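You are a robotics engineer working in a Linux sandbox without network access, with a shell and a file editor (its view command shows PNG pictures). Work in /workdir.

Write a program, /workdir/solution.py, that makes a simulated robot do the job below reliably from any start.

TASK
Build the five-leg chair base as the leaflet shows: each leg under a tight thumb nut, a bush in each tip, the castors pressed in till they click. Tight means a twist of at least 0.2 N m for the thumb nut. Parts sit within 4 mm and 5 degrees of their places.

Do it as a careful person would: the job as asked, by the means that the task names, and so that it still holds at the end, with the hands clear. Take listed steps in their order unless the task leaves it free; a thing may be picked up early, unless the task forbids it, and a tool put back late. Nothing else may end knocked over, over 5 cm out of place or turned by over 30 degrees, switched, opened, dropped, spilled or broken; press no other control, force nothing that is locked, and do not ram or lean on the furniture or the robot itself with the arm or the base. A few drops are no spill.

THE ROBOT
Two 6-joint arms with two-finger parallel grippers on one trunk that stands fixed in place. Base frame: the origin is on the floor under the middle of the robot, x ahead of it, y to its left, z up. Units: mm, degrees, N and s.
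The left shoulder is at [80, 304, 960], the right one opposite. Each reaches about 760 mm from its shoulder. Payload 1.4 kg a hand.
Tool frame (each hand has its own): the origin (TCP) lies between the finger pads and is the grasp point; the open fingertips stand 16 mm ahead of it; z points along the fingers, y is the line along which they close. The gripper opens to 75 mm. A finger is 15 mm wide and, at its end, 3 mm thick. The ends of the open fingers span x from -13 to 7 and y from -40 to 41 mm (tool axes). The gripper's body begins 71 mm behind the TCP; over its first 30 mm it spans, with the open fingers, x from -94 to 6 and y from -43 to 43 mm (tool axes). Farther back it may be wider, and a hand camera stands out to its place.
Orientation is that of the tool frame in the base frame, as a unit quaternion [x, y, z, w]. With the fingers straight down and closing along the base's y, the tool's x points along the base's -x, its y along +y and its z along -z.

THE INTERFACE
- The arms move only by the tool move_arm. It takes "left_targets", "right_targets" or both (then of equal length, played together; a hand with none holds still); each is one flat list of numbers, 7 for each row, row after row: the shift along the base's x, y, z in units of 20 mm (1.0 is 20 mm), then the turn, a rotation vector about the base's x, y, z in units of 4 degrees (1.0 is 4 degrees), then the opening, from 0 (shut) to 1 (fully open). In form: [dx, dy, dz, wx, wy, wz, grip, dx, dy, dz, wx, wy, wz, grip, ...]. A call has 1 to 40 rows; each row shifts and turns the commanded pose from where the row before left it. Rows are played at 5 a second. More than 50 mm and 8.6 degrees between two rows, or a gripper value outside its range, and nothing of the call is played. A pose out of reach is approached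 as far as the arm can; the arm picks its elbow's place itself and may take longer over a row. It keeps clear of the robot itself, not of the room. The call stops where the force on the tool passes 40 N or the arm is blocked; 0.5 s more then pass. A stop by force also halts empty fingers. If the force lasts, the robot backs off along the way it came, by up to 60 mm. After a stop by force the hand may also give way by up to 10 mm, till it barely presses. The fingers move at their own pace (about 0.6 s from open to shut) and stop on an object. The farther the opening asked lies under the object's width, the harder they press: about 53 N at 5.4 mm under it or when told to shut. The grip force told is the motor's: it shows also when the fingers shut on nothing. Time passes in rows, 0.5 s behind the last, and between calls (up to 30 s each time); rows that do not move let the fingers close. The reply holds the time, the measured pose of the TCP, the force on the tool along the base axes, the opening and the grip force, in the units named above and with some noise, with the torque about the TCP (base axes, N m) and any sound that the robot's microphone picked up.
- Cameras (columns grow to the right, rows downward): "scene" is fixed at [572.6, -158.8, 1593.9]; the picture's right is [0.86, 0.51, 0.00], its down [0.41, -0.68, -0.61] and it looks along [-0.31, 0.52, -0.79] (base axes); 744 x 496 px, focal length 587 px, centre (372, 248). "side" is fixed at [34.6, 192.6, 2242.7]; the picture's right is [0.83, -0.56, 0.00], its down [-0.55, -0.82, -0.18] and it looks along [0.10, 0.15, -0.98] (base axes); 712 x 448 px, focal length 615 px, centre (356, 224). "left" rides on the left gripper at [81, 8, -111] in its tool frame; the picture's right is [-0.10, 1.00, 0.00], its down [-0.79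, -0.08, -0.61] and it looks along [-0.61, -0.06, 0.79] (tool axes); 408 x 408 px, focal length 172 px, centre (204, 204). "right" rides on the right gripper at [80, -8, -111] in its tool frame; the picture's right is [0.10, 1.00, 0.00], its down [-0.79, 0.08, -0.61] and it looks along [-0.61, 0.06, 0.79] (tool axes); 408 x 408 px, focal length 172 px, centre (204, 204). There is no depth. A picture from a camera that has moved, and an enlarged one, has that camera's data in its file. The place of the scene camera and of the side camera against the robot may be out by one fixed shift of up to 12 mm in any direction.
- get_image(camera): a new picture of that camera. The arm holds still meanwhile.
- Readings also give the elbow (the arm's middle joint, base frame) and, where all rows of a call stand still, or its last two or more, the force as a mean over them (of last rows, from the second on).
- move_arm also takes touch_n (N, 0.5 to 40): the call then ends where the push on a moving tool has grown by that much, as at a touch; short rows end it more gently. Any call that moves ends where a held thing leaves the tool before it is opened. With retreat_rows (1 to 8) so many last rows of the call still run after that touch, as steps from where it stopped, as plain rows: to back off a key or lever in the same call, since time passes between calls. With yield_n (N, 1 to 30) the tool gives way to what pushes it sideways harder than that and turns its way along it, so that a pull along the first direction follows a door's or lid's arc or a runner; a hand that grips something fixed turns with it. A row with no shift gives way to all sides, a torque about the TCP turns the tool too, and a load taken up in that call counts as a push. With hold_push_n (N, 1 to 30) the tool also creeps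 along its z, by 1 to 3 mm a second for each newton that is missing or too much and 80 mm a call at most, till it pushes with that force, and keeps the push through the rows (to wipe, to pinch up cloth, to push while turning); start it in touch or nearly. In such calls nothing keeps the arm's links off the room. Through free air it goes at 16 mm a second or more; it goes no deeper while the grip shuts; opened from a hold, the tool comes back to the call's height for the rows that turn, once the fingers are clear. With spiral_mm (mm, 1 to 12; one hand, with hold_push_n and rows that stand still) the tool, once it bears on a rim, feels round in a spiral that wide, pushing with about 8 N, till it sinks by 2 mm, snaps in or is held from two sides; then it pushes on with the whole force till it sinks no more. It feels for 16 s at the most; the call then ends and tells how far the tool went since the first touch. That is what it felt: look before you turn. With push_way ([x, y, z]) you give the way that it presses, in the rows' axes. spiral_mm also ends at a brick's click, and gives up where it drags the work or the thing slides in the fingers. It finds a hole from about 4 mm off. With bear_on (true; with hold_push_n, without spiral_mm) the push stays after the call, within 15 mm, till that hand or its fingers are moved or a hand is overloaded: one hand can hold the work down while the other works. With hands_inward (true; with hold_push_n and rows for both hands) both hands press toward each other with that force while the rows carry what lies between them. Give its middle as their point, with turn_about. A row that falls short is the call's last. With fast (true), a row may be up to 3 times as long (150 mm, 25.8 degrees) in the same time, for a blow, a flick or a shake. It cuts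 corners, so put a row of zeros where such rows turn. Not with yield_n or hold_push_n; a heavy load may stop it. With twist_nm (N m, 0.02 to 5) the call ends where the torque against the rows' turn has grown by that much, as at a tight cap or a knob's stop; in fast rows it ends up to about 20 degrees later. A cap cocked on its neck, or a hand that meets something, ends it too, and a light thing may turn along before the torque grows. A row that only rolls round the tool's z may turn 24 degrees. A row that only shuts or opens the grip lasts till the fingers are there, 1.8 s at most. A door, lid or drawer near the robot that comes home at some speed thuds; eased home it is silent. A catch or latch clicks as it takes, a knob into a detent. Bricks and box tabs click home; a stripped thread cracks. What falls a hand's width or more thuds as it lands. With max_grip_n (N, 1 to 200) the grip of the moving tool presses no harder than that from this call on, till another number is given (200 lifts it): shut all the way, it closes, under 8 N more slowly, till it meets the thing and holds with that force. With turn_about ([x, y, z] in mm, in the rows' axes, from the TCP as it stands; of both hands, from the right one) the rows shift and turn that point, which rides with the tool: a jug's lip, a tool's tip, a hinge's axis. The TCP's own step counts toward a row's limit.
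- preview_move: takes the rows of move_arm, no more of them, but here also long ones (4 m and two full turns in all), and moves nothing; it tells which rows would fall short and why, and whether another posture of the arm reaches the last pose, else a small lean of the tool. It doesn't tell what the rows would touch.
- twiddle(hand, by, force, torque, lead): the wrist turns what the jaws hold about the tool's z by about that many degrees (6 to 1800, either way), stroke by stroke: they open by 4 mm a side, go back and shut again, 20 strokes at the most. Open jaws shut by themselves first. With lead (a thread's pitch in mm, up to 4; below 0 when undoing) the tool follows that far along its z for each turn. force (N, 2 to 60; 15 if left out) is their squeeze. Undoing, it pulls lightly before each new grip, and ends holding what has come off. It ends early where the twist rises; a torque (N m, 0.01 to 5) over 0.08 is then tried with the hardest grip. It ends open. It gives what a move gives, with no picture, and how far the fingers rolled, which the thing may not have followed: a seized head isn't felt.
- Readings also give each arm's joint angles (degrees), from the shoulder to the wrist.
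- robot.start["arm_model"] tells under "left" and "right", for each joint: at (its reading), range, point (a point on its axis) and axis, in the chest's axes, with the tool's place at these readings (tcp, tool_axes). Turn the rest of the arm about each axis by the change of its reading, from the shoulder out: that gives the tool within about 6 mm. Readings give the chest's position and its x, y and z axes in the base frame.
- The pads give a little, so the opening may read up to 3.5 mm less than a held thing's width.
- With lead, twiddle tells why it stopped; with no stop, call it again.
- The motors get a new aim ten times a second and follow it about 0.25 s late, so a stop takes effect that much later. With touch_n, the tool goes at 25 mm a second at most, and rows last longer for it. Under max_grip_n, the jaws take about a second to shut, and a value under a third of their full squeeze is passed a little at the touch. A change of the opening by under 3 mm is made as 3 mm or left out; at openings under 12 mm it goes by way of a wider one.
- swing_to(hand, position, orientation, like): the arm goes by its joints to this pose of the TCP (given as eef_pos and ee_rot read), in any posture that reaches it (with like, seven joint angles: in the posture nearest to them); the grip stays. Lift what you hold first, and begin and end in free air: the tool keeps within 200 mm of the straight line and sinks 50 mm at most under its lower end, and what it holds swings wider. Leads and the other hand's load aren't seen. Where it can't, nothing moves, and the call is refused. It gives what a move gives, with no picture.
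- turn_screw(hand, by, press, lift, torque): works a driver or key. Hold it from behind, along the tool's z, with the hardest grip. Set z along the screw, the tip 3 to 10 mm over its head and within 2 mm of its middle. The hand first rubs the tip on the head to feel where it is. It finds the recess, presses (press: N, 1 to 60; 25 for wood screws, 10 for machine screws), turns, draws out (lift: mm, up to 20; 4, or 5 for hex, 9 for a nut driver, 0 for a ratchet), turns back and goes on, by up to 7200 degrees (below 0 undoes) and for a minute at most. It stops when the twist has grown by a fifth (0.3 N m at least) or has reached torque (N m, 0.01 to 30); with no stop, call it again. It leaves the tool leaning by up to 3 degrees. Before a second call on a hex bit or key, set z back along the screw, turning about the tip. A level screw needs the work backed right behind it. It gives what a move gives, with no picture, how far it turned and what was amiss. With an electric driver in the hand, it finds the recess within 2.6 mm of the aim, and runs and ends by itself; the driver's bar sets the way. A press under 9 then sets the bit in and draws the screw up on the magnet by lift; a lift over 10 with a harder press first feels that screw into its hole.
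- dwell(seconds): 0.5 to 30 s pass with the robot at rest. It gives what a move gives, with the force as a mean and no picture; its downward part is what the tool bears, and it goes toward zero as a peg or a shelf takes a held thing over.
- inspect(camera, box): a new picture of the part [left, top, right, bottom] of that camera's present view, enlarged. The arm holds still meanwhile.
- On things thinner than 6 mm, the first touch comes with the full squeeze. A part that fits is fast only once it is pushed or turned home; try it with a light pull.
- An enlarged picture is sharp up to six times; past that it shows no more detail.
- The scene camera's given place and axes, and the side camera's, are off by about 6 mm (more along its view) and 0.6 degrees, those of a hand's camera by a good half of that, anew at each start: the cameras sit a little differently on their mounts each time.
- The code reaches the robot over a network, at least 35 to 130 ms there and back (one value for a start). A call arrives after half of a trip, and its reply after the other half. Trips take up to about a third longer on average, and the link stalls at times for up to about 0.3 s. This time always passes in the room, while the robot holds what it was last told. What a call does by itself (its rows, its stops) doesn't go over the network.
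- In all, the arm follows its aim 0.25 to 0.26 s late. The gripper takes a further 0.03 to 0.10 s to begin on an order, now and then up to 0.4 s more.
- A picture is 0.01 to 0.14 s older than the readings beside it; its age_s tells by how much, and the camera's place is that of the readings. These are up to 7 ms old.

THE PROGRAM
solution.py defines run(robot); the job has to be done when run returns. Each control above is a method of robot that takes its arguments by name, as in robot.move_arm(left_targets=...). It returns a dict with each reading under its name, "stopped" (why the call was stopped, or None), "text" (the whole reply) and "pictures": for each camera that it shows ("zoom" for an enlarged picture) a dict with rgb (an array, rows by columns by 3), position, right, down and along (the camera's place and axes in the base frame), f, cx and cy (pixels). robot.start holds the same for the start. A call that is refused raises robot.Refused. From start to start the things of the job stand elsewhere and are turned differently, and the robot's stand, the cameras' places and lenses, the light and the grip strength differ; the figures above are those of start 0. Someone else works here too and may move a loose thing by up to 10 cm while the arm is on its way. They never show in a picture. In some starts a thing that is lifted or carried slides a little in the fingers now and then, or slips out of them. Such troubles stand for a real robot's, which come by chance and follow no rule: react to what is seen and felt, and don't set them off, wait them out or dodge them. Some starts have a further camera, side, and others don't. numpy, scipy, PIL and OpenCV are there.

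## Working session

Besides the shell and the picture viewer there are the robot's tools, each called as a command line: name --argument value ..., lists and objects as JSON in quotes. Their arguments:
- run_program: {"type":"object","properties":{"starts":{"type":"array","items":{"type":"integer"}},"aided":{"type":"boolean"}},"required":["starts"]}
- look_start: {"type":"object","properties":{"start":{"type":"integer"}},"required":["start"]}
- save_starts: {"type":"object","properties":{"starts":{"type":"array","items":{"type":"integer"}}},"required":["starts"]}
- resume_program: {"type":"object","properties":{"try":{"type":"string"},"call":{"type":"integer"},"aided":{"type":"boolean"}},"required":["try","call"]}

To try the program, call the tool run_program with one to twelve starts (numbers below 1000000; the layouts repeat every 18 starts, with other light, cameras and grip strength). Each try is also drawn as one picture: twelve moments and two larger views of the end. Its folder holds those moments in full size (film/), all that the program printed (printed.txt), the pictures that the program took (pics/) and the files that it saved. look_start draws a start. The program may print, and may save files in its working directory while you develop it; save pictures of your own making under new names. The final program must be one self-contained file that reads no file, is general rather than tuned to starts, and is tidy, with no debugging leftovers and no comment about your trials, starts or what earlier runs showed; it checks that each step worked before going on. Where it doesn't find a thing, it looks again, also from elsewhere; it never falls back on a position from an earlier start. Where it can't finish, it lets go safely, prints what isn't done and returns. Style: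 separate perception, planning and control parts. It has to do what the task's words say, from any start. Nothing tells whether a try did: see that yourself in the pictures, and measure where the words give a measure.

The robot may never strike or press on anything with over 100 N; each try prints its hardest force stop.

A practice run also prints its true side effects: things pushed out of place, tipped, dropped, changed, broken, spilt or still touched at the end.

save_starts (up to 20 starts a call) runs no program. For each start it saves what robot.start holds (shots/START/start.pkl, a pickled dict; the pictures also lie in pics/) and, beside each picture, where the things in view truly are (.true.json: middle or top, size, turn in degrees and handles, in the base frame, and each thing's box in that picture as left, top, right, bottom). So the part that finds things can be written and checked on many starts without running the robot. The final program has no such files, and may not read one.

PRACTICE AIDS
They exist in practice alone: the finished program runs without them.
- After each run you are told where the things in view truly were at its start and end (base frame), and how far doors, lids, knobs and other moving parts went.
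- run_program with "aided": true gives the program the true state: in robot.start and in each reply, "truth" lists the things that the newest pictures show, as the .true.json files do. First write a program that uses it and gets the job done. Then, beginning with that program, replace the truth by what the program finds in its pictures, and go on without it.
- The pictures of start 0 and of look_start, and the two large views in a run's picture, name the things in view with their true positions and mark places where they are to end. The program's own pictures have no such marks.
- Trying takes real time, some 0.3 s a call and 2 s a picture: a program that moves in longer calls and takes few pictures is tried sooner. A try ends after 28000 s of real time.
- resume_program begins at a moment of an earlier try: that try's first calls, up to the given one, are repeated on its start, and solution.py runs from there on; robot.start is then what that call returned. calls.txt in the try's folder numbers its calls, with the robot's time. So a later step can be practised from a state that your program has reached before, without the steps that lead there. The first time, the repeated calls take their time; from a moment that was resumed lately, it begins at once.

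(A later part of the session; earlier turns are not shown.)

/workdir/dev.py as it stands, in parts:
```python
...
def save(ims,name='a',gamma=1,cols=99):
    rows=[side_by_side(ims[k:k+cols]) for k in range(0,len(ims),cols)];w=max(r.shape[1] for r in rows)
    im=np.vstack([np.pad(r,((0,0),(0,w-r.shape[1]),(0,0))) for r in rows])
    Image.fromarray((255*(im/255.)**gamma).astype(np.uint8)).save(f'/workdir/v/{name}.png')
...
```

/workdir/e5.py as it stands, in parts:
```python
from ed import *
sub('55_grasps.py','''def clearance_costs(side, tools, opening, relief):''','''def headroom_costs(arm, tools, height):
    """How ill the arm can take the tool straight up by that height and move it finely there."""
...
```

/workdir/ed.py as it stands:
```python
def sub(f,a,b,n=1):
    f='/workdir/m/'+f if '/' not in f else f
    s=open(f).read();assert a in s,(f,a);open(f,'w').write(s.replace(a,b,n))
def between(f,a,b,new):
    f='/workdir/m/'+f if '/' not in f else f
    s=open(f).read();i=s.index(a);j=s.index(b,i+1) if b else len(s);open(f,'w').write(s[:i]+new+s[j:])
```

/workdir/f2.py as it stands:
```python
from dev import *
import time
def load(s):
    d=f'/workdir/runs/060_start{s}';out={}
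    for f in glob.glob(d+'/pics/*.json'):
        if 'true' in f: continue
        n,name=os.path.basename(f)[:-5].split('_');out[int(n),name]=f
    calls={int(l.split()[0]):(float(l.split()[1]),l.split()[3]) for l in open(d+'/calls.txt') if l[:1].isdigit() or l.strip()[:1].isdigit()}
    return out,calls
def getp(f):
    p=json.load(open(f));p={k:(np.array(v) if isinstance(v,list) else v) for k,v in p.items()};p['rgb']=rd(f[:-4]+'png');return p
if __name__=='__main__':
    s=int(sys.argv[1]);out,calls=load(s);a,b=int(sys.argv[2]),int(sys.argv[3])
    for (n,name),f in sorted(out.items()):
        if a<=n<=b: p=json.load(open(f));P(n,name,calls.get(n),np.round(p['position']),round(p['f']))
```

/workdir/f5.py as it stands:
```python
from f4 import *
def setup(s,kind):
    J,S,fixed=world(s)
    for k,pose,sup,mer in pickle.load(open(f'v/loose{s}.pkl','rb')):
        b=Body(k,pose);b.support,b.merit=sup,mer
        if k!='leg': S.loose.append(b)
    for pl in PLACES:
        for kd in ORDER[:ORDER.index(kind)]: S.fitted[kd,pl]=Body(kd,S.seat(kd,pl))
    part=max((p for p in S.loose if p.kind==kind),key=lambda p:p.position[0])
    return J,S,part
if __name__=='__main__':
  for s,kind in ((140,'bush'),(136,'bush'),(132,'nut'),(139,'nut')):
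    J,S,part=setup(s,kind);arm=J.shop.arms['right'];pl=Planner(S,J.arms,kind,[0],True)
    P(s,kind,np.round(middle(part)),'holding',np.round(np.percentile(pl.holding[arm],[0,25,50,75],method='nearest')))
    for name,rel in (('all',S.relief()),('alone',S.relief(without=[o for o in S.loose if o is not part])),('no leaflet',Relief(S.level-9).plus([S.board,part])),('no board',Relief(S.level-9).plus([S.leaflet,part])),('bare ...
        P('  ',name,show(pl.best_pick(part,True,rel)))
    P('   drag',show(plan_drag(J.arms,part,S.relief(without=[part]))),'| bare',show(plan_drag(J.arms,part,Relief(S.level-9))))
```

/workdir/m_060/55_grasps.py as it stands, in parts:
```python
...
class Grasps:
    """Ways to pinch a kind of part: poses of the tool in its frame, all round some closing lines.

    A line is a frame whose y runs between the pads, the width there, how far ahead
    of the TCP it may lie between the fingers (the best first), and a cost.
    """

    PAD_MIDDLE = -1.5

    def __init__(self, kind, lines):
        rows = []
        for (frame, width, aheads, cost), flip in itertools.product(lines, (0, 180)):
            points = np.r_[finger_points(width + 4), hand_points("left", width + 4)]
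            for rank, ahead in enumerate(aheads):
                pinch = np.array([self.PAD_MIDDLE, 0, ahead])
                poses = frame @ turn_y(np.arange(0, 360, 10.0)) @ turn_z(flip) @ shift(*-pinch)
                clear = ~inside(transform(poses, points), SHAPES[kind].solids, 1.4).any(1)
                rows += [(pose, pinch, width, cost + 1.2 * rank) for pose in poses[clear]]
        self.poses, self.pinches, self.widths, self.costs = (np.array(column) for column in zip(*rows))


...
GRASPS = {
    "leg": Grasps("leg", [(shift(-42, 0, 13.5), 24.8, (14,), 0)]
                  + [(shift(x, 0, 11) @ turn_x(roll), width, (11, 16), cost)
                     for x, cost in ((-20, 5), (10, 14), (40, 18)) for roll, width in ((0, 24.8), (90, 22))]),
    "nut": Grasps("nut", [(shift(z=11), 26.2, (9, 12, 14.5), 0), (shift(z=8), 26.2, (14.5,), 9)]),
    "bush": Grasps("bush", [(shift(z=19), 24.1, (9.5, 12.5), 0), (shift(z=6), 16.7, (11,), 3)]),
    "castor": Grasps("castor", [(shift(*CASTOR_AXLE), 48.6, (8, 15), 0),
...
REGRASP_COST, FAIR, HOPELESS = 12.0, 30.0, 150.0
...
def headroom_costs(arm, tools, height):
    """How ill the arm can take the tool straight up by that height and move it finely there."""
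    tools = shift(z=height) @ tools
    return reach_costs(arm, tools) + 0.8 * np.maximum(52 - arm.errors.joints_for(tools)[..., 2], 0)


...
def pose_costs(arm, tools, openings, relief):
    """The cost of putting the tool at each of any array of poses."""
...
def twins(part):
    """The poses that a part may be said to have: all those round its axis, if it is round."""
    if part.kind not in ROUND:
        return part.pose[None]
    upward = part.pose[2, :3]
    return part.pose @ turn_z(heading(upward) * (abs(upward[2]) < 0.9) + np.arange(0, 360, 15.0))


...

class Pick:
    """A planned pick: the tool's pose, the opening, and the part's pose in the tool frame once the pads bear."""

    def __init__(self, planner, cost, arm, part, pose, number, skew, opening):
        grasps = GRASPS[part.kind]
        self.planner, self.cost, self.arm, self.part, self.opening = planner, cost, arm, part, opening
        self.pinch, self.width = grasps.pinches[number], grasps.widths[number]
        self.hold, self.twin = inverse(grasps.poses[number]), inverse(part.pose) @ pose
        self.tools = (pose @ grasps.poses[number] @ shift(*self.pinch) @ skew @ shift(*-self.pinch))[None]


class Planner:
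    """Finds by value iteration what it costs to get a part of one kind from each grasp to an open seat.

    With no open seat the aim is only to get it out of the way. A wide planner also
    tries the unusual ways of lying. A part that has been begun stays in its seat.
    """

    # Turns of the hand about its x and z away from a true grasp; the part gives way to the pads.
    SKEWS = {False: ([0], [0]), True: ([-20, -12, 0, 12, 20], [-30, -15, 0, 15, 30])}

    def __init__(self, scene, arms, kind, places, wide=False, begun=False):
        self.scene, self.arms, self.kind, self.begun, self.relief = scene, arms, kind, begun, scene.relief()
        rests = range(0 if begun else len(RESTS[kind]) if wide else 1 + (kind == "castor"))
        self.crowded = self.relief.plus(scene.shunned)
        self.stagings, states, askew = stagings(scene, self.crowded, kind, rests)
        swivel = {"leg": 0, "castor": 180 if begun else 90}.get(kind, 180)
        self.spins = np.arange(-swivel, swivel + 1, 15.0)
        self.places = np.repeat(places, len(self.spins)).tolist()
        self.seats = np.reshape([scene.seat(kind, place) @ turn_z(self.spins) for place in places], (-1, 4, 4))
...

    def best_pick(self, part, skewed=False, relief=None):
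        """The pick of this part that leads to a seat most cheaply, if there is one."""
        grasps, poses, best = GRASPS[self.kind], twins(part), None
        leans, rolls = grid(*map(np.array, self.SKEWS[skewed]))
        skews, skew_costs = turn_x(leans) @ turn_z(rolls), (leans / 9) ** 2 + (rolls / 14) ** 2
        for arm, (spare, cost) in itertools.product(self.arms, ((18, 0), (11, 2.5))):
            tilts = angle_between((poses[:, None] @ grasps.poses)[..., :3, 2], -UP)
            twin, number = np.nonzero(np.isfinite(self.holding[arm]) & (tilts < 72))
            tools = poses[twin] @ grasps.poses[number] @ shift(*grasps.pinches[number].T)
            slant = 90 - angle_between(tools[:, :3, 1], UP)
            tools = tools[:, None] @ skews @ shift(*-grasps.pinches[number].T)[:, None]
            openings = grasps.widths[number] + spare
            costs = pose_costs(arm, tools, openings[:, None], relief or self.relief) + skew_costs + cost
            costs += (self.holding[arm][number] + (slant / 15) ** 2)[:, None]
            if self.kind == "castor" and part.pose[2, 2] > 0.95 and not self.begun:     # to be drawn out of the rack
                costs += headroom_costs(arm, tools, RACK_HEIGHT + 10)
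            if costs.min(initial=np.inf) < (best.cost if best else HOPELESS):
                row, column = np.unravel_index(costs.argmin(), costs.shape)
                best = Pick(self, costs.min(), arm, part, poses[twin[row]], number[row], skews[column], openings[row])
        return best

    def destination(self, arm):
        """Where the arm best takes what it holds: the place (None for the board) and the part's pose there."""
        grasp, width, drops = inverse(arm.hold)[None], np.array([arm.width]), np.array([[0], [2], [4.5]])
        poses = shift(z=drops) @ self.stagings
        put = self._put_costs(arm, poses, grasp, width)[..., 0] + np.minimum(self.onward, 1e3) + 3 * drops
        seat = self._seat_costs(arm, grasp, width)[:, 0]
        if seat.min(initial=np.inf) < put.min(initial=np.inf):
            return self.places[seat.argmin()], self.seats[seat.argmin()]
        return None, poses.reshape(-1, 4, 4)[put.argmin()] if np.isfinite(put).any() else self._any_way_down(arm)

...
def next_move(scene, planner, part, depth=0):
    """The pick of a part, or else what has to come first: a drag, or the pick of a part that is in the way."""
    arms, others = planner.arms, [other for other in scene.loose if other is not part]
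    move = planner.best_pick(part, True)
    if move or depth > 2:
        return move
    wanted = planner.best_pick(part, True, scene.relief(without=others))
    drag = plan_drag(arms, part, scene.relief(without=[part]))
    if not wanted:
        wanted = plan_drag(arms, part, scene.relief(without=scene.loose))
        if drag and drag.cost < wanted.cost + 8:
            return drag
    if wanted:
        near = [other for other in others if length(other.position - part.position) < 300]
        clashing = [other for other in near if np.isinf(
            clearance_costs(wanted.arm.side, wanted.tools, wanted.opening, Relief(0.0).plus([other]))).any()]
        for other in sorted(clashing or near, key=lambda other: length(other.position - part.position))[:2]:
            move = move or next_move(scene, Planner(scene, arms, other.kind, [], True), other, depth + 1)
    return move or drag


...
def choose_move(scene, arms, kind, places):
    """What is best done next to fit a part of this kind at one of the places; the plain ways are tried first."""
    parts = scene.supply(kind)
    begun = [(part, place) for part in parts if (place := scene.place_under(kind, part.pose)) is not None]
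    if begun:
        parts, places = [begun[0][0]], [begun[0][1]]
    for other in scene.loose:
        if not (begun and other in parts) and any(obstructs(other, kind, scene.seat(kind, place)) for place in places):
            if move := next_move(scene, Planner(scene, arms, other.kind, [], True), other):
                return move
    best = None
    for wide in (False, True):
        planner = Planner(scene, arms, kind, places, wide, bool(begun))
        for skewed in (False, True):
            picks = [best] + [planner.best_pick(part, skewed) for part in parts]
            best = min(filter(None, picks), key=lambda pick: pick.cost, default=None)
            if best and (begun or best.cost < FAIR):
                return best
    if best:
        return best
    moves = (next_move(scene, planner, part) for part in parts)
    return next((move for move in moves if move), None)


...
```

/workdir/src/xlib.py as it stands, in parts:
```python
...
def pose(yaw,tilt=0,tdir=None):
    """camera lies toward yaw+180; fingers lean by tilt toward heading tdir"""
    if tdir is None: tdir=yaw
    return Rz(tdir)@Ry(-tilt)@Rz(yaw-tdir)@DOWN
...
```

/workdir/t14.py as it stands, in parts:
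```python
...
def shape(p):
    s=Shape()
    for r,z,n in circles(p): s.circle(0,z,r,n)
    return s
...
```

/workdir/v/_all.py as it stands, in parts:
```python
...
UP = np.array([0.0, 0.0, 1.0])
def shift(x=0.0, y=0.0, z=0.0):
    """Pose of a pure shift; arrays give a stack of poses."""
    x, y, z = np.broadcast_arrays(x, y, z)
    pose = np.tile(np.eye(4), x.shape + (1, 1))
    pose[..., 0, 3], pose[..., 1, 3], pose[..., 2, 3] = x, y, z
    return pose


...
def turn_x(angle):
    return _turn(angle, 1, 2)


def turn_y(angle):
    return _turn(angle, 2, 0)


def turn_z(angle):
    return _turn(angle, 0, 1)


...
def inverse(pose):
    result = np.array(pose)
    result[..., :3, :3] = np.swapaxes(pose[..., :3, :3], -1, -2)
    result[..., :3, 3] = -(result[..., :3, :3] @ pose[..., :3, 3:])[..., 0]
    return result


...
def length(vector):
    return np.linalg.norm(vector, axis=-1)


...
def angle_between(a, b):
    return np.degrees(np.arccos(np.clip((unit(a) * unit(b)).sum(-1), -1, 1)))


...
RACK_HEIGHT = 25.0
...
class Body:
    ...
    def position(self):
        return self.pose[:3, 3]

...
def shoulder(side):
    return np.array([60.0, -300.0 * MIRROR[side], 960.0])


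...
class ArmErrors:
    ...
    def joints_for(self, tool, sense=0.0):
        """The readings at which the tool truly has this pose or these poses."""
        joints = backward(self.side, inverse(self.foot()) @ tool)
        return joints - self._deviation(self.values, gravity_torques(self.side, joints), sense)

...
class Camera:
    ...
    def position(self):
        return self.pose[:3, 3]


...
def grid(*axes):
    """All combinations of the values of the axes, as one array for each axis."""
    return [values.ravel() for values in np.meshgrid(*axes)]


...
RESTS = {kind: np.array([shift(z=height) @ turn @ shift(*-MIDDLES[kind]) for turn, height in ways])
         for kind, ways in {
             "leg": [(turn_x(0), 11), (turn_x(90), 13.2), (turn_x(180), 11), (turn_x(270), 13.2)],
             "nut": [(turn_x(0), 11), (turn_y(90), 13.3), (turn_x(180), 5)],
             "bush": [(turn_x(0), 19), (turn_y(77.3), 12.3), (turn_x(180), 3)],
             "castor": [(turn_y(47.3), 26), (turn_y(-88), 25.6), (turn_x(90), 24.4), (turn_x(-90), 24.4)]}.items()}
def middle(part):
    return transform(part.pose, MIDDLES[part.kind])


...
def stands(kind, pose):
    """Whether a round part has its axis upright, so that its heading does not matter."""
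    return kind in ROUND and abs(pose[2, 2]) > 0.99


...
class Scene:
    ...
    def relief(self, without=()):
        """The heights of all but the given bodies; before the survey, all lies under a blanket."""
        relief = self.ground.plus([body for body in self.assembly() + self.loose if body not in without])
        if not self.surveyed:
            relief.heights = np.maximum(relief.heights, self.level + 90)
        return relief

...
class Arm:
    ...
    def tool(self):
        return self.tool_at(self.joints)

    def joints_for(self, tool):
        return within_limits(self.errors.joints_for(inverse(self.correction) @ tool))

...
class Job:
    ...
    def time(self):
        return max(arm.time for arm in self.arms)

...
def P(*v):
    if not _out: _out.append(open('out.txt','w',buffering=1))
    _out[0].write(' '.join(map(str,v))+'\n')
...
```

```bash
cd /workdir && awk '$1>=700 && $1<=860' runs/060_start139/calls.txt | awk '{d=$2-p; p=$2; if (d>5 || $4!="move_arm") printf "%s:%s(%.0f)%s ", $1,substr($4,1,3),d,($4=="get_image"?"":"")}' | fold -w 200; echo; python - <<'E'
from f2 import *
out,calls=load(139)
ks=[k for k in sorted(out) if 690<=k[0]<839 and k[1]=='zoom']
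ims=[]
for k in ks[:30]:
    p=getp(out[k]);im=cv2.resize(p['rgb'],(200,200));cv2.putText(im,f"{k[0]} {np.round(p['position'][:2]).astype(int)}",(2,12),0,0.4,(255,255,0),1);ims.append(im)
save(ims,cols=6)
E
```

```text
700:mov(1666) 706:get(0) 707:ins(0) 708:mov(12) 709:swi(1) 710:mov(6) 711:get(0) 712:ins(0) 717:get(0) 718:ins(0) 719:mov(7) 720:get(0) 721:ins(0) 727:get(0) 728:ins(0) 729:mov(19) 730:get(0) 731:ins(
0) 735:get(0) 736:ins(0) 737:mov(6) 738:get(0) 739:ins(0) 745:get(0) 746:ins(0) 747:mov(16) 749:get(0) 750:ins(0) 756:get(0) 757:ins(0) 758:mov(11) 759:get(0) 760:ins(0) 766:get(0) 767:ins(0) 768:mov(
16) 769:swi(1) 771:get(0) 772:ins(0) 774:get(0) 775:ins(0) 777:ins(0) 778:ins(0) 779:ins(0) 780:ins(0) 781:ins(0) 782:ins(0) 783:ins(0) 784:ins(0) 785:ins(0) 786:ins(0) 787:ins(0) 788:ins(0) 789:ins(0
) 790:ins(0) 791:ins(0) 792:ins(0) 793:swi(1) 794:mov(8) 795:get(0) 796:ins(0) 797:mov(7) 798:get(0) 799:ins(0) 800:mov(7) 801:get(0) 802:ins(0) 803:mov(5) 804:get(0) 805:ins(0) 807:swi(1) 809:get(0) 
810:ins(0) 811:mov(7) 812:get(0) 813:ins(0) 814:mov(6) 815:get(0) 816:ins(0) 818:get(0) 819:ins(0) 821:swi(1) 822:mov(7) 823:get(0) 824:ins(0) 825:mov(7) 826:get(0) 827:ins(0) 828:mov(6) 829:get(0) 83
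0:ins(0) 831:mov(5) 832:get(0) 833:ins(0) 834:mov(7) 835:get(0) 836:ins(0) 837:mov(7) 838:get(0) 839:ins(0) 840:mov(6) 841:get(0) 842:ins(0) 843:mov(5) 844:get(0) 845:ins(0) 846:mov(33) 847:get(0) 848
:ins(0) 850:get(0) 851:ins(0) 853:ins(0) 854:ins(0) 855:ins(0) 856:ins(0) 857:ins(0) 858:ins(0) 859:ins(0) 860:ins(0) 
```

View /workdir/v/a.png

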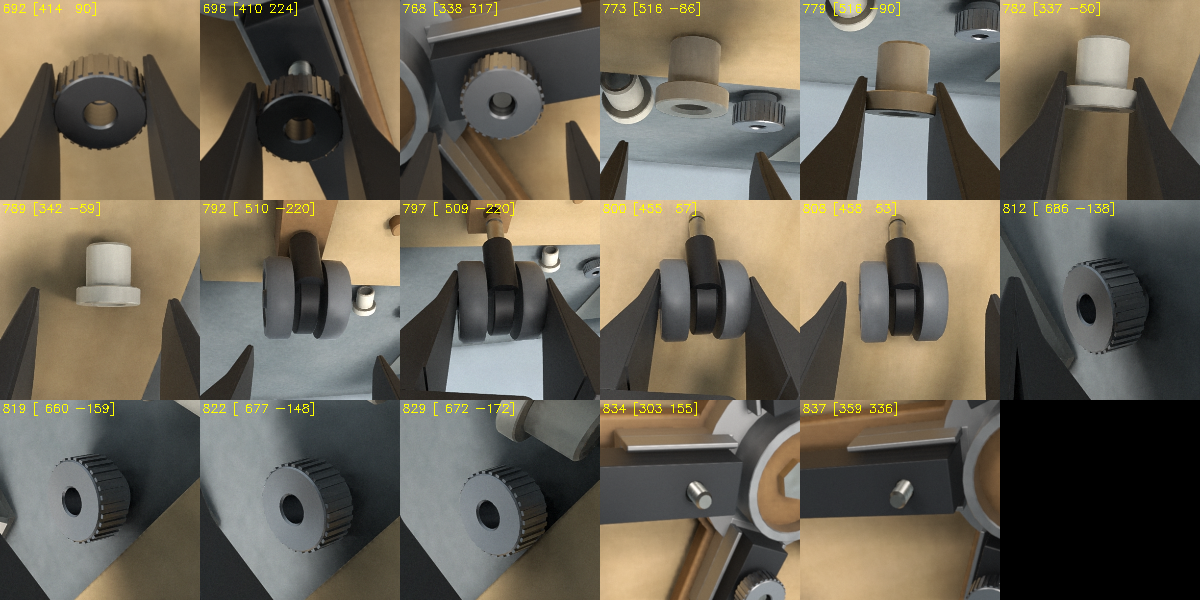

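```bash
cd /workdir && cp -r m m_060b && python - <<'E'
from ed import *
f='55_grasps.py'
sub(f,'(shift(z=6), 16.7, (11,), 3)]','(shift(z=5.5), 16.7, (11,), 3)]')
sub(f,'''    PAD_MIDDLE = -1.5

    def __init__''','''    PAD_MIDDLE = -1.5
    PAD_CORNER = np.array([2.6, 0, 13])     # a pinch here keeps a tilted hand highest

    def __init__''')
sub(f,'''rows += [(pose, pinch, width, cost + 1.2 * rank) for pose in poses[clear]]
        self.poses, self.pinches, self.widths, self.costs = (np.array(column) for column in zip(*rows))''',
'''rows += [(pose, pinch, width, cost + 1.2 * rank, rank == 0 and cost < 6) for pose in poses[clear]]
        self.poses, self.pinches, self.widths, self.costs, self.chief = (np.array(column) for column in zip(*rows))''')
between(f,'class Pick:','class Planner:','''class Pick:
    """A planned pick: the tool's pose, the opening, and the part's pose in the tool frame once the pads bear."""

    def __init__(self, planner, cost, arm, part, pose, number, tool, opening):
        grasps = GRASPS[part.kind]
        self.planner, self.cost, self.arm, self.part, self.opening = planner, cost, arm, part, opening
        self.pinch, self.width = grasps.pinches[number], grasps.widths[number]
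        self.hold, self.twin, self.tools = inverse(grasps.poses[number]), inverse(part.pose) @ pose, tool[None]


# How a pick may differ from a true grasp: turns of the hand about its x, y and z, to which the part gives way, and
# rises. Where the arm only just reaches a part, the pads may take it with their corners.
TRUE, SKEWED, CORNERED = range(3)
SKEWS = {TRUE: ([0], [0], [0], [0]),
         SKEWED: ([-20, -12, 0, 12, 20], [0], [-30, -15, 0, 15, 30], [0]),
         CORNERED: ([-20, -10, 0, 10, 20], [-3.3, 0, 3.3], [-30, -15, 0, 15, 30], [0, 2.5])}


''')
sub(f,'''    # Turns of the hand about its x and z away from a true grasp; the part gives way to the pads.
    SKEWS = {False: ([0], [0]), True: ([-20, -12, 0, 12, 20], [-30, -15, 0, 15, 30])}

''','')
between(f,'    def best_pick(self','    def destination(','''    def best_pick(self, part, manner=SKEWED, relief=None):
        """The pick of this part that leads to a seat most cheaply, if there is one."""
        grasps, poses, best, cornered = GRASPS[self.kind], twins(part), None, manner == CORNERED
        *turns, rises = map(np.array, SKEWS[manner])
        leans, pitches, rolls, rises = grid(*turns, rises[:1 + stands(part.kind, part.pose)])
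        skews = turn_x(leans) @ turn_z(rolls) @ turn_y(pitches)
        skew_costs = (leans / 9) ** 2 + (rolls / 14) ** 2 + rises
        tilts = angle_between((poses[:, None] @ grasps.poses)[..., :3, 2], -UP)
        usable = (tilts < 72) & (grasps.chief & (tilts > 25) | (not cornered))
        for arm, (spare, cost) in itertools.product(self.arms, ((18, 0), (11, 2.5))):
            twin, number = np.nonzero(np.isfinite(self.holding[arm]) & usable)
            tools = poses[twin] @ grasps.poses[number] @ shift(*grasps.pinches[number].T)
            slant = 90 - angle_between(tools[:, :3, 1], UP)
            pinches = np.where(cornered, Grasps.PAD_CORNER, grasps.pinches[number])
            tools = shift(z=rises) @ tools[:, None] @ skews @ shift(*-pinches.T)[:, None]
            openings = grasps.widths[number] + spare
            costs = pose_costs(arm, tools, openings[:, None], relief or self.relief) + skew_costs + cost
            costs += (self.holding[arm][number] + (slant / 15) ** 2)[:, None]
            if self.kind == "castor" and part.pose[2, 2] > 0.95 and not self.begun:     # to be drawn out of the rack
                left = np.isfinite(costs)
                costs[left] += headroom_costs(arm, tools[left], RACK_HEIGHT + 10)
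            if costs.min(initial=np.inf) < (best.cost if best else HOPELESS):
                row, column = np.unravel_index(costs.argmin(), costs.shape)
                best = Pick(self, costs.min(), arm, part, poses[twin[row]], number[row], tools[row, column],
                            openings[row])
        return best

''')
sub(f,'''        for skewed in (False, True):
            picks = [best] + [planner.best_pick(part, skewed) for part in parts]''','''        for manner in (TRUE, SKEWED):
            picks = [best] + [planner.best_pick(part, manner) for part in parts]''')
sub(f,'''    move = planner.best_pick(part, True)
''','''    move = planner.best_pick(part)
''')
sub(f,'planner.best_pick(part, True, scene','planner.best_pick(part, SKEWED, scene')
E
cat > f7.py <<'E'
from f5 import *
import time
kind=sys.argv[1]
J,S,part=setup(139,kind);S.loose=[];pl=Planner(S,J.arms,kind,[0],True);pl.arms=[J.shop.arms['right']]
edge=S.board.position[0]+205;P('edge',edge)
for rest,yaws in ((0,[0]),(2,[0]),(1,[20,65,110,155,200])):
  for yaw in yaws:
    P(kind,'rest',rest,'yaw',yaw)
    for y in (-35,-80,-150):
        row=[]
        for gap in (13.5,24,40):
            b=mk(kind,rest,edge+gap,y,yaw,S);b.pose=shift(edge+gap,y,S.level-9)@turn_z(yaw)@RESTS[kind][rest];S.loose=[b];rel=S.relief()
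            t=time.time();ms=[pl.best_pick(b,m,rel) for m in (SKEWED,CORNERED)];t=time.time()-t
            row.append(f"{length((middle(b)-shoulder('right'))[:2]):.0f}: "+'/'.join('   --   ' if m is None else f"c{m.cost:3.0f} e{m.arm.errors.joints_for(m.tools[0])[2]:.0f}" for m in ms))
        P('   y',y,' | '.join(row),round(t,1))
E
(timeout 250 python f7.py nut > v/o1.txt 2>&1 & timeout 250 python f7.py bush > v/o2.txt 2>&1; wait); cat v/o1.txt v/o2.txt
```

```text
edge 695.6261398838749
nut rest 0 yaw 0
   y -35 701: c 54 e28/c 46 e44 | 711:    --   /c 51 e35 | 726:    --   /   --    0.8
   y -80 685: c 36 e39/c 36 e45 | 695: c 37 e39/c 36 e38 | 711:    --   /c 50 e36 0.7
   y -150 666: c 38 e40/c 33 e41 | 676: c 34 e49/c 33 e48 | 692: c 39 e36/c 38 e36 0.9
nut rest 2 yaw 0
   y -35 701:    --   /c 90 e24 | 711:    --   /   --    | 726:    --   /   --    0.5
   y -80 685:    --   /c 70 e37 | 695:    --   /c 71 e35 | 711:    --   /   --    0.5
   y -150 666: c 89 e32/c 71 e35 | 676:    --   /c 66 e38 | 692:    --   /c 76 e32 0.5
nut rest 1 yaw 20
   y -35 701: c 62 e35/c 63 e38 | 711: c 83 e23/c 71 e29 | 726:    --   /   --    0.3
   y -80 685: c 57 e48/c 54 e45 | 695: c 56 e40/c 58 e36 | 711: c 81 e26/c 69 e31 0.3
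   y -150 666: c 60 e42/c 54 e53 | 676: c 57 e51/c 54 e53 | 692: c 56 e45/c 56 e41 0.4
nut rest 1 yaw 65
   y -35 701:    --   /c 86 e25 | 711:    --   /c 70 e41 | 726:    --   /   --    0.3
   y -80 685:    --   /   --    | 695:    --   /c 74 e32 | 711:    --   /   --    0.3
   y -150 666: c 81 e28/c 60 e43 | 676: c 61 e42/c 56 e48 | 692: c 66 e33/c 61 e43 0.4
nut rest 1 yaw 110
   y -35 701:    --   /   --    | 711:    --   /   --    | 726:    --   /   --    0.3
   y -80 685:    --   /   --    | 695:    --   /   --    | 711:    --   /   --    0.3
   y -150 666:    --   /   --    | 676:    --   /c 66 e45 | 692:    --   /c 75 e29 0.3
nut rest 1 yaw 155
   y -35 701:    --   /c 54 e42 | 711:    --   /c 62 e31 | 726:    --   /   --    0.3
   y -80 685: c 49 e43/c 42 e45 | 695: c 53 e33/c 46 e46 | 711:    --   /c 57 e30 0.3
   y -150 666: c 45 e42/c 40 e45 | 676: c 44 e51/c 39 e45 | 692: c 49 e38/c 42 e38 0.4
nut rest 1 yaw 200
   y -35 701: c 48 e35/c 44 e39 | 711: c 71 e25/c 52 e38 | 726:    --   /   --    0.3
   y -80 685: c 43 e48/c 38 e45 | 695: c 41 e40/c 42 e36 | 711: c 66 e26/c 54 e31 0.3
   y -150 666: c 47 e42/c 38 e53 | 676: c 42 e51/c 38 e53 | 692: c 42 e45/c 39 e48 0.4
edge 695.6261398838749
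bush rest 0 yaw 0
   y -35 701: c 40 e39/c 36 e40 | 711: c 50 e37/c 39 e45 | 726:    --   /c 45 e41 0.6
   y -80 685: c 34 e45/c 33 e47 | 695: c 38 e38/c 34 e46 | 711: c 46 e38/c 37 e44 0.6
   y -150 666: c 34 e56/c 33 e50 | 676: c 33 e48/c 33 e52 | 692: c 36 e44/c 34 e44 0.7
bush rest 2 yaw 0
   y -35 701: c 67 e37/c 55 e50 | 711: c 79 e28/c 54 e47 | 726:    --   /c 63 e32 0.7
   y -80 685: c 57 e38/c 52 e45 | 695: c 57 e37/c 54 e46 | 711: c 79 e24/c 59 e42 0.7
   y -150 666: c 55 e55/c 51 e55 | 676: c 53 e48/c 50 e56 | 692: c 59 e39/c 49 e44 0.8
bush rest 1 yaw 20
   y -35 701: c 61 e29/c 48 e37 | 711:    --   /c 55 e37 | 726:    --   /   --    0.3
   y -80 685: c 55 e45/c 38 e44 | 695: c 48 e44/c 44 e43 | 711: c 66 e25/c 53 e41 0.3
   y -150 666: c 42 e42/c 36 e42 | 676: c 47 e40/c 34 e42 | 692: c 48 e47/c 40 e40 0.4
bush rest 1 yaw 65
   y -35 701:    --   /   --    | 711:    --   /c 54 e37 | 726:    --   /   --    0.4
   y -80 685:    --   /   --    | 695:    --   /c 46 e39 | 711:    --   /c 55 e35 0.4
   y -150 666:    --   /c 45 e51 | 676: c 49 e49/c 35 e47 | 692: c 52 e41/c 43 e42 0.4
bush rest 1 yaw 110
   y -35 701:    --   /   --    | 711:    --   /   --    | 726:    --   /   --    0.3
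   y -80 685:    --   /   --    | 695:    --   /   --    | 711:    --   /   --    0.3
   y -150 666:    --   /   --    | 676:    --   /   --    | 692:    --   /   --    0.3
bush rest 1 yaw 155
   y -35 701: c 61 e31/c 50 e43 | 711:    --   /c 57 e34 | 726:    --   /   --    0.3
   y -80 685: c 46 e42/c 40 e35 | 695: c 54 e39/c 43 e36 | 711:    --   /c 56 e34 0.4
   y -150 666: c 37 e48/c 35 e54 | 676: c 40 e39/c 34 e47 | 692: c 56 e26/c 39 e43 0.4
bush rest 1 yaw 200
   y -35 701: c 59 e31/c 44 e32 | 711:    --   /c 58 e25 | 726:    --   /   --    0.3
   y -80 685: c 41 e38/c 33 e47 | 695: c 48 e29/c 36 e38 | 711:    --   /c 61 e27 0.4
   y -150 666: c 44 e54/c 37 e51 | 676: c 37 e45/c 33 e54 | 692: c 50 e39/c 35 e43 0.4
```

```bash
cd /workdir && tail -42 runs/060_start140/calls.txt | cut -c1-150 | awk '{printf "%s; ", $0}'; echo; python - <<'E'
from f2 import *
ims=[]
for s,a,b,n in ((140,1480,1700,12),(142,800,1012,24)):
  out,calls=load(s)
  ks=[k for k in sorted(out) if a<=k[0]<b and k[1]=='zoom']
  ks=ks[-n:] if s==140 else ks[:n]
  for k in ks:
    p=getp(out[k]);im=cv2.resize(p['rgb'],(200,200));cv2.putText(im,f"{k[0]} {np.round(p['position']).astype(int)}",(2,12),0,0.4,(255,255,0),1);ims.append(im)
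  if s==140: P([(k,np.round(getp(out[k])['position']),np.round(getp(out[k])['along'],2)) for k in sorted(out)[-3:]])
save(ims,cols=6)
E
sed -n 260,420p m/75_skills.py
```

```text
1466 3263.9 s move_arm; 1467 3265.6 s move_arm; 1468 3267.2 s move_arm; 1469 3267.3 s get_image; 1470 3267.5 s inspect; 1471 3269.6 s move_arm; 1472 3269.7 s get_image; 1473 3269.8 s inspect; 1474 3271.5 s move_arm; 1475 3273.2 s move_arm; 1476 3276.2 s move_arm; 1477 3277.2 s move_arm; 1478 3278.0 s swing_to; 1479 3278.9 s move_arm; 1480 3279.7 s swing_to; 1481 3282.0 s move_arm; 1482 3284.3 s move_arm; 1483 3285.5 s move_arm; 1484 3286.5 s move_arm; 1485 3288.0 s move_arm; 1486 3289.1 s move_arm; 1487 3290.0 s swing_to; 1488 3290.8 s swing_to; 1489 3292.2 s move_arm; 1490 3293.1 s move_arm; 1491 3293.9 s swing_to; 1492 3294.7 s swing_to; 1493 3295.9 s move_arm; 1494 3296.8 s move_arm; 1495 3297.6 s swing_to; 1496 3298.5 s swing_to; 1497 3299.7 s move_arm; 1498 3300.5 s move_arm; 1499 3301.4 s swing_to; 1500 3302.2 s swing_to; 1501 3303.5 s move_arm; 1502 3304.3 s move_arm; 1503 3305.1 s swing_to; 1504 3305.9 s swing_to; 1505 3307.2 s move_arm; 1506 3308.0 s move_arm; 1507 3308.8 s swing_to; 
[((1540, 'zoom'), array([202., 125., 939.]), array([ 0.48,  0.72, -0.51])), ((1542, 'left'), array([202., 124., 932.]), array([ 0.48,  0.72, -0.5 ])), ((1543, 'zoom'), array([202., 124., 932.]), array([ 0.48,  0.72, -0.5 ]))]
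        elif kind == "castor":
            whole = self._set_castor(anyhow)
        else:
            self._swivel()
            self._sink(0.5, 3, 3)
        arm.release(12, 50 if kind == "castor" else 30)
        if not self.shop.examine(arm, kind, self.place) or (whole and key not in self.scene.fitted):
            raise Trouble(f"the {kind} does not sit at its place")

    def _set_castor(self, anyhow):
        """Swivels the wheels outward, which they will not do after the click, and presses if the grasp suits that.

        Tells whether the castor ought to be home now.
        """
        arm = self.arm
        try:
            self._sink(7, 3, 3)
            outward = arm.clicked or self._swivel()
            steep = angle_between(arm.tool[:3, 2], -UP) < PRESSING_TILT + 3
            if not (anyhow or outward and (steep or not self.entered)):
                return arm.clicked
            self._sink(0.5, 3, 3)
            if not arm.clicked:
                self._press()
            if not arm.clicked:
                self._right_up()
            return True
        finally:
            if arm.clicked:
                self.scene.fast.add((self.kind, self.place))

    def _swivel(self):
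        """Turns the part about its tip toward the heading that it is to have, and tells whether it is done with that.

        A castor that does not follow is already locked in.
        """
        arm = self.arm
        swing = self.scene.swing(self.kind, self.place, arm.load_pose)
        if abs(swing) < 1.5:
            return True
        angles = np.linspace(0, -swing, int(abs(swing) / 5) + 2)[1:]
        tools = about_upright(transform(arm.tool, self.tip), angles) @ arm.tool
        count = int(np.logical_and.accumulate(self._is_free(tools)).sum())
        if count == 0:
            return False
        start, path = arm.joints, arm.joints_for(tools[:count])
        if self.kind == "castor":
            self.twin = turn_z(swing + angles[count - 1])
            if count > 2:
                arm.go(path[:3])
                arm.clicked |= abs(difference(arm.tool, tools[2])[5]) > 8
                path = joint_line(arm.joints, start) if arm.clicked else path[2:]
        arm.go(path)
        return arm.clicked or count == len(tools)

    def _press(self):
        """Presses a castor in ever harder till it clicks, or till the work gives way.

        The fingers bear on the axle, beside the stem, which would jam under a push straight down. So the push
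        slants toward the stem, and the castor is wiggled about its stem meanwhile. A hand that leans outward
        pushes flatter than it is told, so it is told less of a slant.
        """
        arm, castor, start = self.arm, self.arm.load_pose, self.arm.tool
        slant = self.SLANT - 0.3 * max(90 - angle_between(start[:3, 2], castor[:3, 0]), 0)
        ease, lead = arm.joints + arm.BIAS, arm.lead(-(castor @ turn_y(slant))[:3, 2], transform(castor, CASTOR_AXLE))
        wiggle = arm.joints_for(about_upright(castor[:3, 3], 1.0) @ start) - arm.joints_for(start)
        for force in self.PRESSES + self.SHOVES:
            shove = force in self.SHOVES
            forces = [20] * 3 + [force] * 3 if shove else [force] * 8
            turns = np.zeros(6) if shove else np.array([0, 0, 1, 1, -1, -1, 0, 0]) * force / 9
            arm.send(ease + np.outer(forces, lead) + np.outer(turns, wiggle), fast=shove)
            if arm.clicked or length(self.offset() * [1.6, 1.6, 1]) > 22:
                break
        arm.send([ease] * 3)

    def _right_up(self):
        """Sets a castor upright in its bush again, however it has turned in the fingers."""
        arm = self.arm
        views = arm.looks(close_ups("castor", arm.load_pose))
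        castor = held_part(views, "castor", arm.tool, [arm.hold], self.scene.bodies())
        if castor.support > 0.6:
            arm.hold = inverse(arm.tool) @ castor.pose
            self._sink(0.5, 7, 3)


class Screwing:
    """Runs a nut down its stud with a light grip, which slips when it bears, and tightens it with a hard one."""

    TIGHT = 0.5             # N m as the motors read it, which leaves room for their friction
    PITCH = 1.25
    GRASP_HEIGHT = 20.0     # of the TCP over the nut's foot

    def __init__(self, scene, arm, place):
        self.arm, self.seat = arm, scene.seat("nut", place)[:3, 3]

    def run(self, height):
        twists = []
        self.arm.set_grip(0, max_grip_n=LIGHT_GRIP)
        while height > -1.5:
            try:
                height -= self._stroke(2.0 * (not twists))
            except Trouble:         # the fingers slide round a nut that bears, which may end the stroke
                break
            twists.append(self.arm.moment[2])
            if len(twists) > 2 and height < 3.5 and twists[-1] > np.median(twists[:-1]) + 0.09:
                break
            self._regrip(max(height, 0), STROKE, LIGHT_GRIP)
        self._tighten()

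    def _stroke(self, sink):
        """Turns the nut down as far as the wrist goes, and returns by how much it should have sunk."""
        arm, start = self.arm, self.arm.tool
        angle = STROKE + hand_roll(arm.side, start)
        travel, shares = angle / 360 * self.PITCH, np.linspace(0, 1, int(abs(angle) / 8) + 2)[1:]
        tools = shift(z=-(travel + sink) * shares) @ about_upright(self.seat, -angle * shares) @ start
        arm.go(arm.joints_for(tools), force=np.zeros(3))
        return travel

    def _regrip(self, height, roll, grip):
        """Opens the fingers, rolls the hand back and takes the nut anew, with its foot at that height."""
        arm = self.arm
        arm.set_grip(38, 2)
        now = hand_roll(arm.side, arm.tool)
        rolls = heading(self.seat - shoulder(arm.side)) + np.linspace(now, roll, int(abs(roll - now) / 8) + 2)[1:]
        place = shift(*self.seat + (height + self.GRASP_HEIGHT) * UP)
        arm.go(arm.joints_for(place @ turn_z(rolls) @ FINGERS_DOWN @ shift(-Grasps.PAD_MIDDLE)))
        arm.set_grip(0, max_grip_n=grip)
        if not 20 < arm.width < 30:
            raise Trouble("the fingers missed the nut on its stud")

    def _tighten(self):
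        arm = self.arm
        for _ in range(8):
            self._regrip(0, 30, FULL_GRIP)
            for lead in itertools.chain((3, 5, 7, 8, 9), itertools.repeat(10, 10)):
                arm.send([arm.joints_for(about_upright(self.seat, -lead) @ arm.tool) + arm.BIAS] * 4)
                if arm.moment[2] > self.TIGHT and lead >= 7:
                    return
                if hand_roll(arm.side, arm.tool) < -60:
                    break
        raise Trouble("the nut does not get tight")
```

View /workdir/v/a.png

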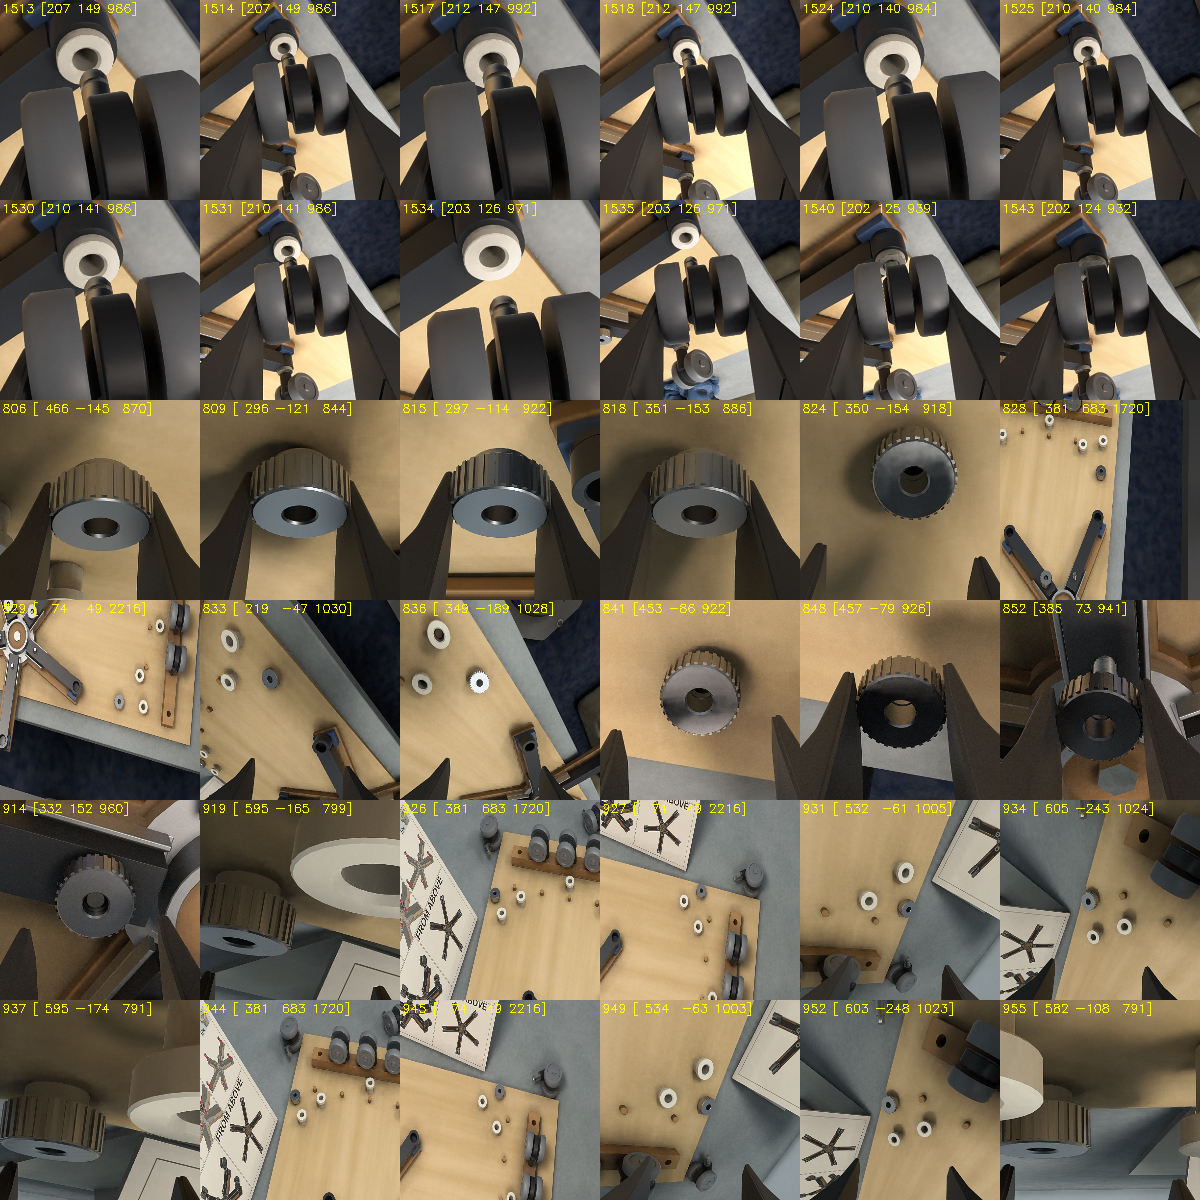

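```bash
cd /workdir && grep -n "def find_shift" -A22 m/35_search.py; grep -n "def find_camera" -A32 m/35_search.py; cat devrun.py | grep -n "def overlay" -A14; python - <<'E'
from f4 import *
out,calls=load(142)
ims=[]
for n in (918,936,954,972,990,1008):
    k=[k for k in out if k[0]==n][0];p=getp(out[k]);z=getp(out[n+1,'zoom'])
    im=p['rgb'].copy();s=p['f']/z['f'];x0=p['cx']-z['cx']*s;y0=p['cy']-z['cy']*s;w=z['rgb'].shape[1]*s
    cv2.rectangle(im,(int(x0),int(y0)),(int(x0+w),int(y0+w)),(255,0,0),1);ims.append(im);P(k,p['position'],p['along'])
save(ims,cols=3,gamma=0.7)
E
```

```text
46:def overlay(view,bodies,scale=1,screens=(),mask=False):
47-    im=view.rgb.copy()
48-    if mask: im[view.hidden>0]=(im[view.hidden>0]*.7+np.array([0,50,0])).astype(np.uint8)
49-    im=cv2.resize(im,None,fx=scale,fy=scale,interpolation=cv2.INTER_CUBIC);S=[s for b in list(bodies)+list(screens) for s in b.solids()]
50-    col={'board':(0,255,255),'hub':(255,0,255),'leg':(0,255,0),'nut':(255,0,0),'bush':(0,0,255),'castor':(255,255,0)}
51-    for b in bodies:
52-        Q,_=visible_edges(view,b,S)
53-        for u in view.project(transform(b.pose,Q))*scale-.5: cv2.circle(im,(int(u[0]*16),int(u[1]*16)),14,col.get(b.kind,(255,0,0)),-1,cv2.LINE_AA,4)
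54-    return im
55-def side_by_side(ims):
56-    h=max(i.shape[0] for i in ims);return np.hstack([np.pad(i,((0,h-i.shape[0]),(0,0),(0,0))) for i in ims])
57-def snap(tag,views,bodies): cv2.imwrite(f'o{N():04d}_{tag}.jpg',side_by_side([overlay(v,bodies) for v in views])[...,::-1])
58-def after(cls,name):
59-    def deco(f):
60-        old=getattr(cls,name) if cls else globals()[name]
(918, 'right') [ 594.6 -165.   798.7] [ 0.92  0.38 -0.04]
(936, 'right') [ 595.4 -173.6  791.4] [ 0.91  0.42 -0.02]
(954, 'right') [ 581.9 -108.   791.2] [ 1.   -0.04  0.01]
(972, 'right') [ 584.9 -107.8  800.8] [ 1.   -0.02 -0.01]
(990, 'right') [ 591.7 -165.9  795.3] [ 0.94  0.35 -0.02]
(1008, 'right') [ 593.6 -168.3  799.2] [ 0.92  0.39 -0.05]
```

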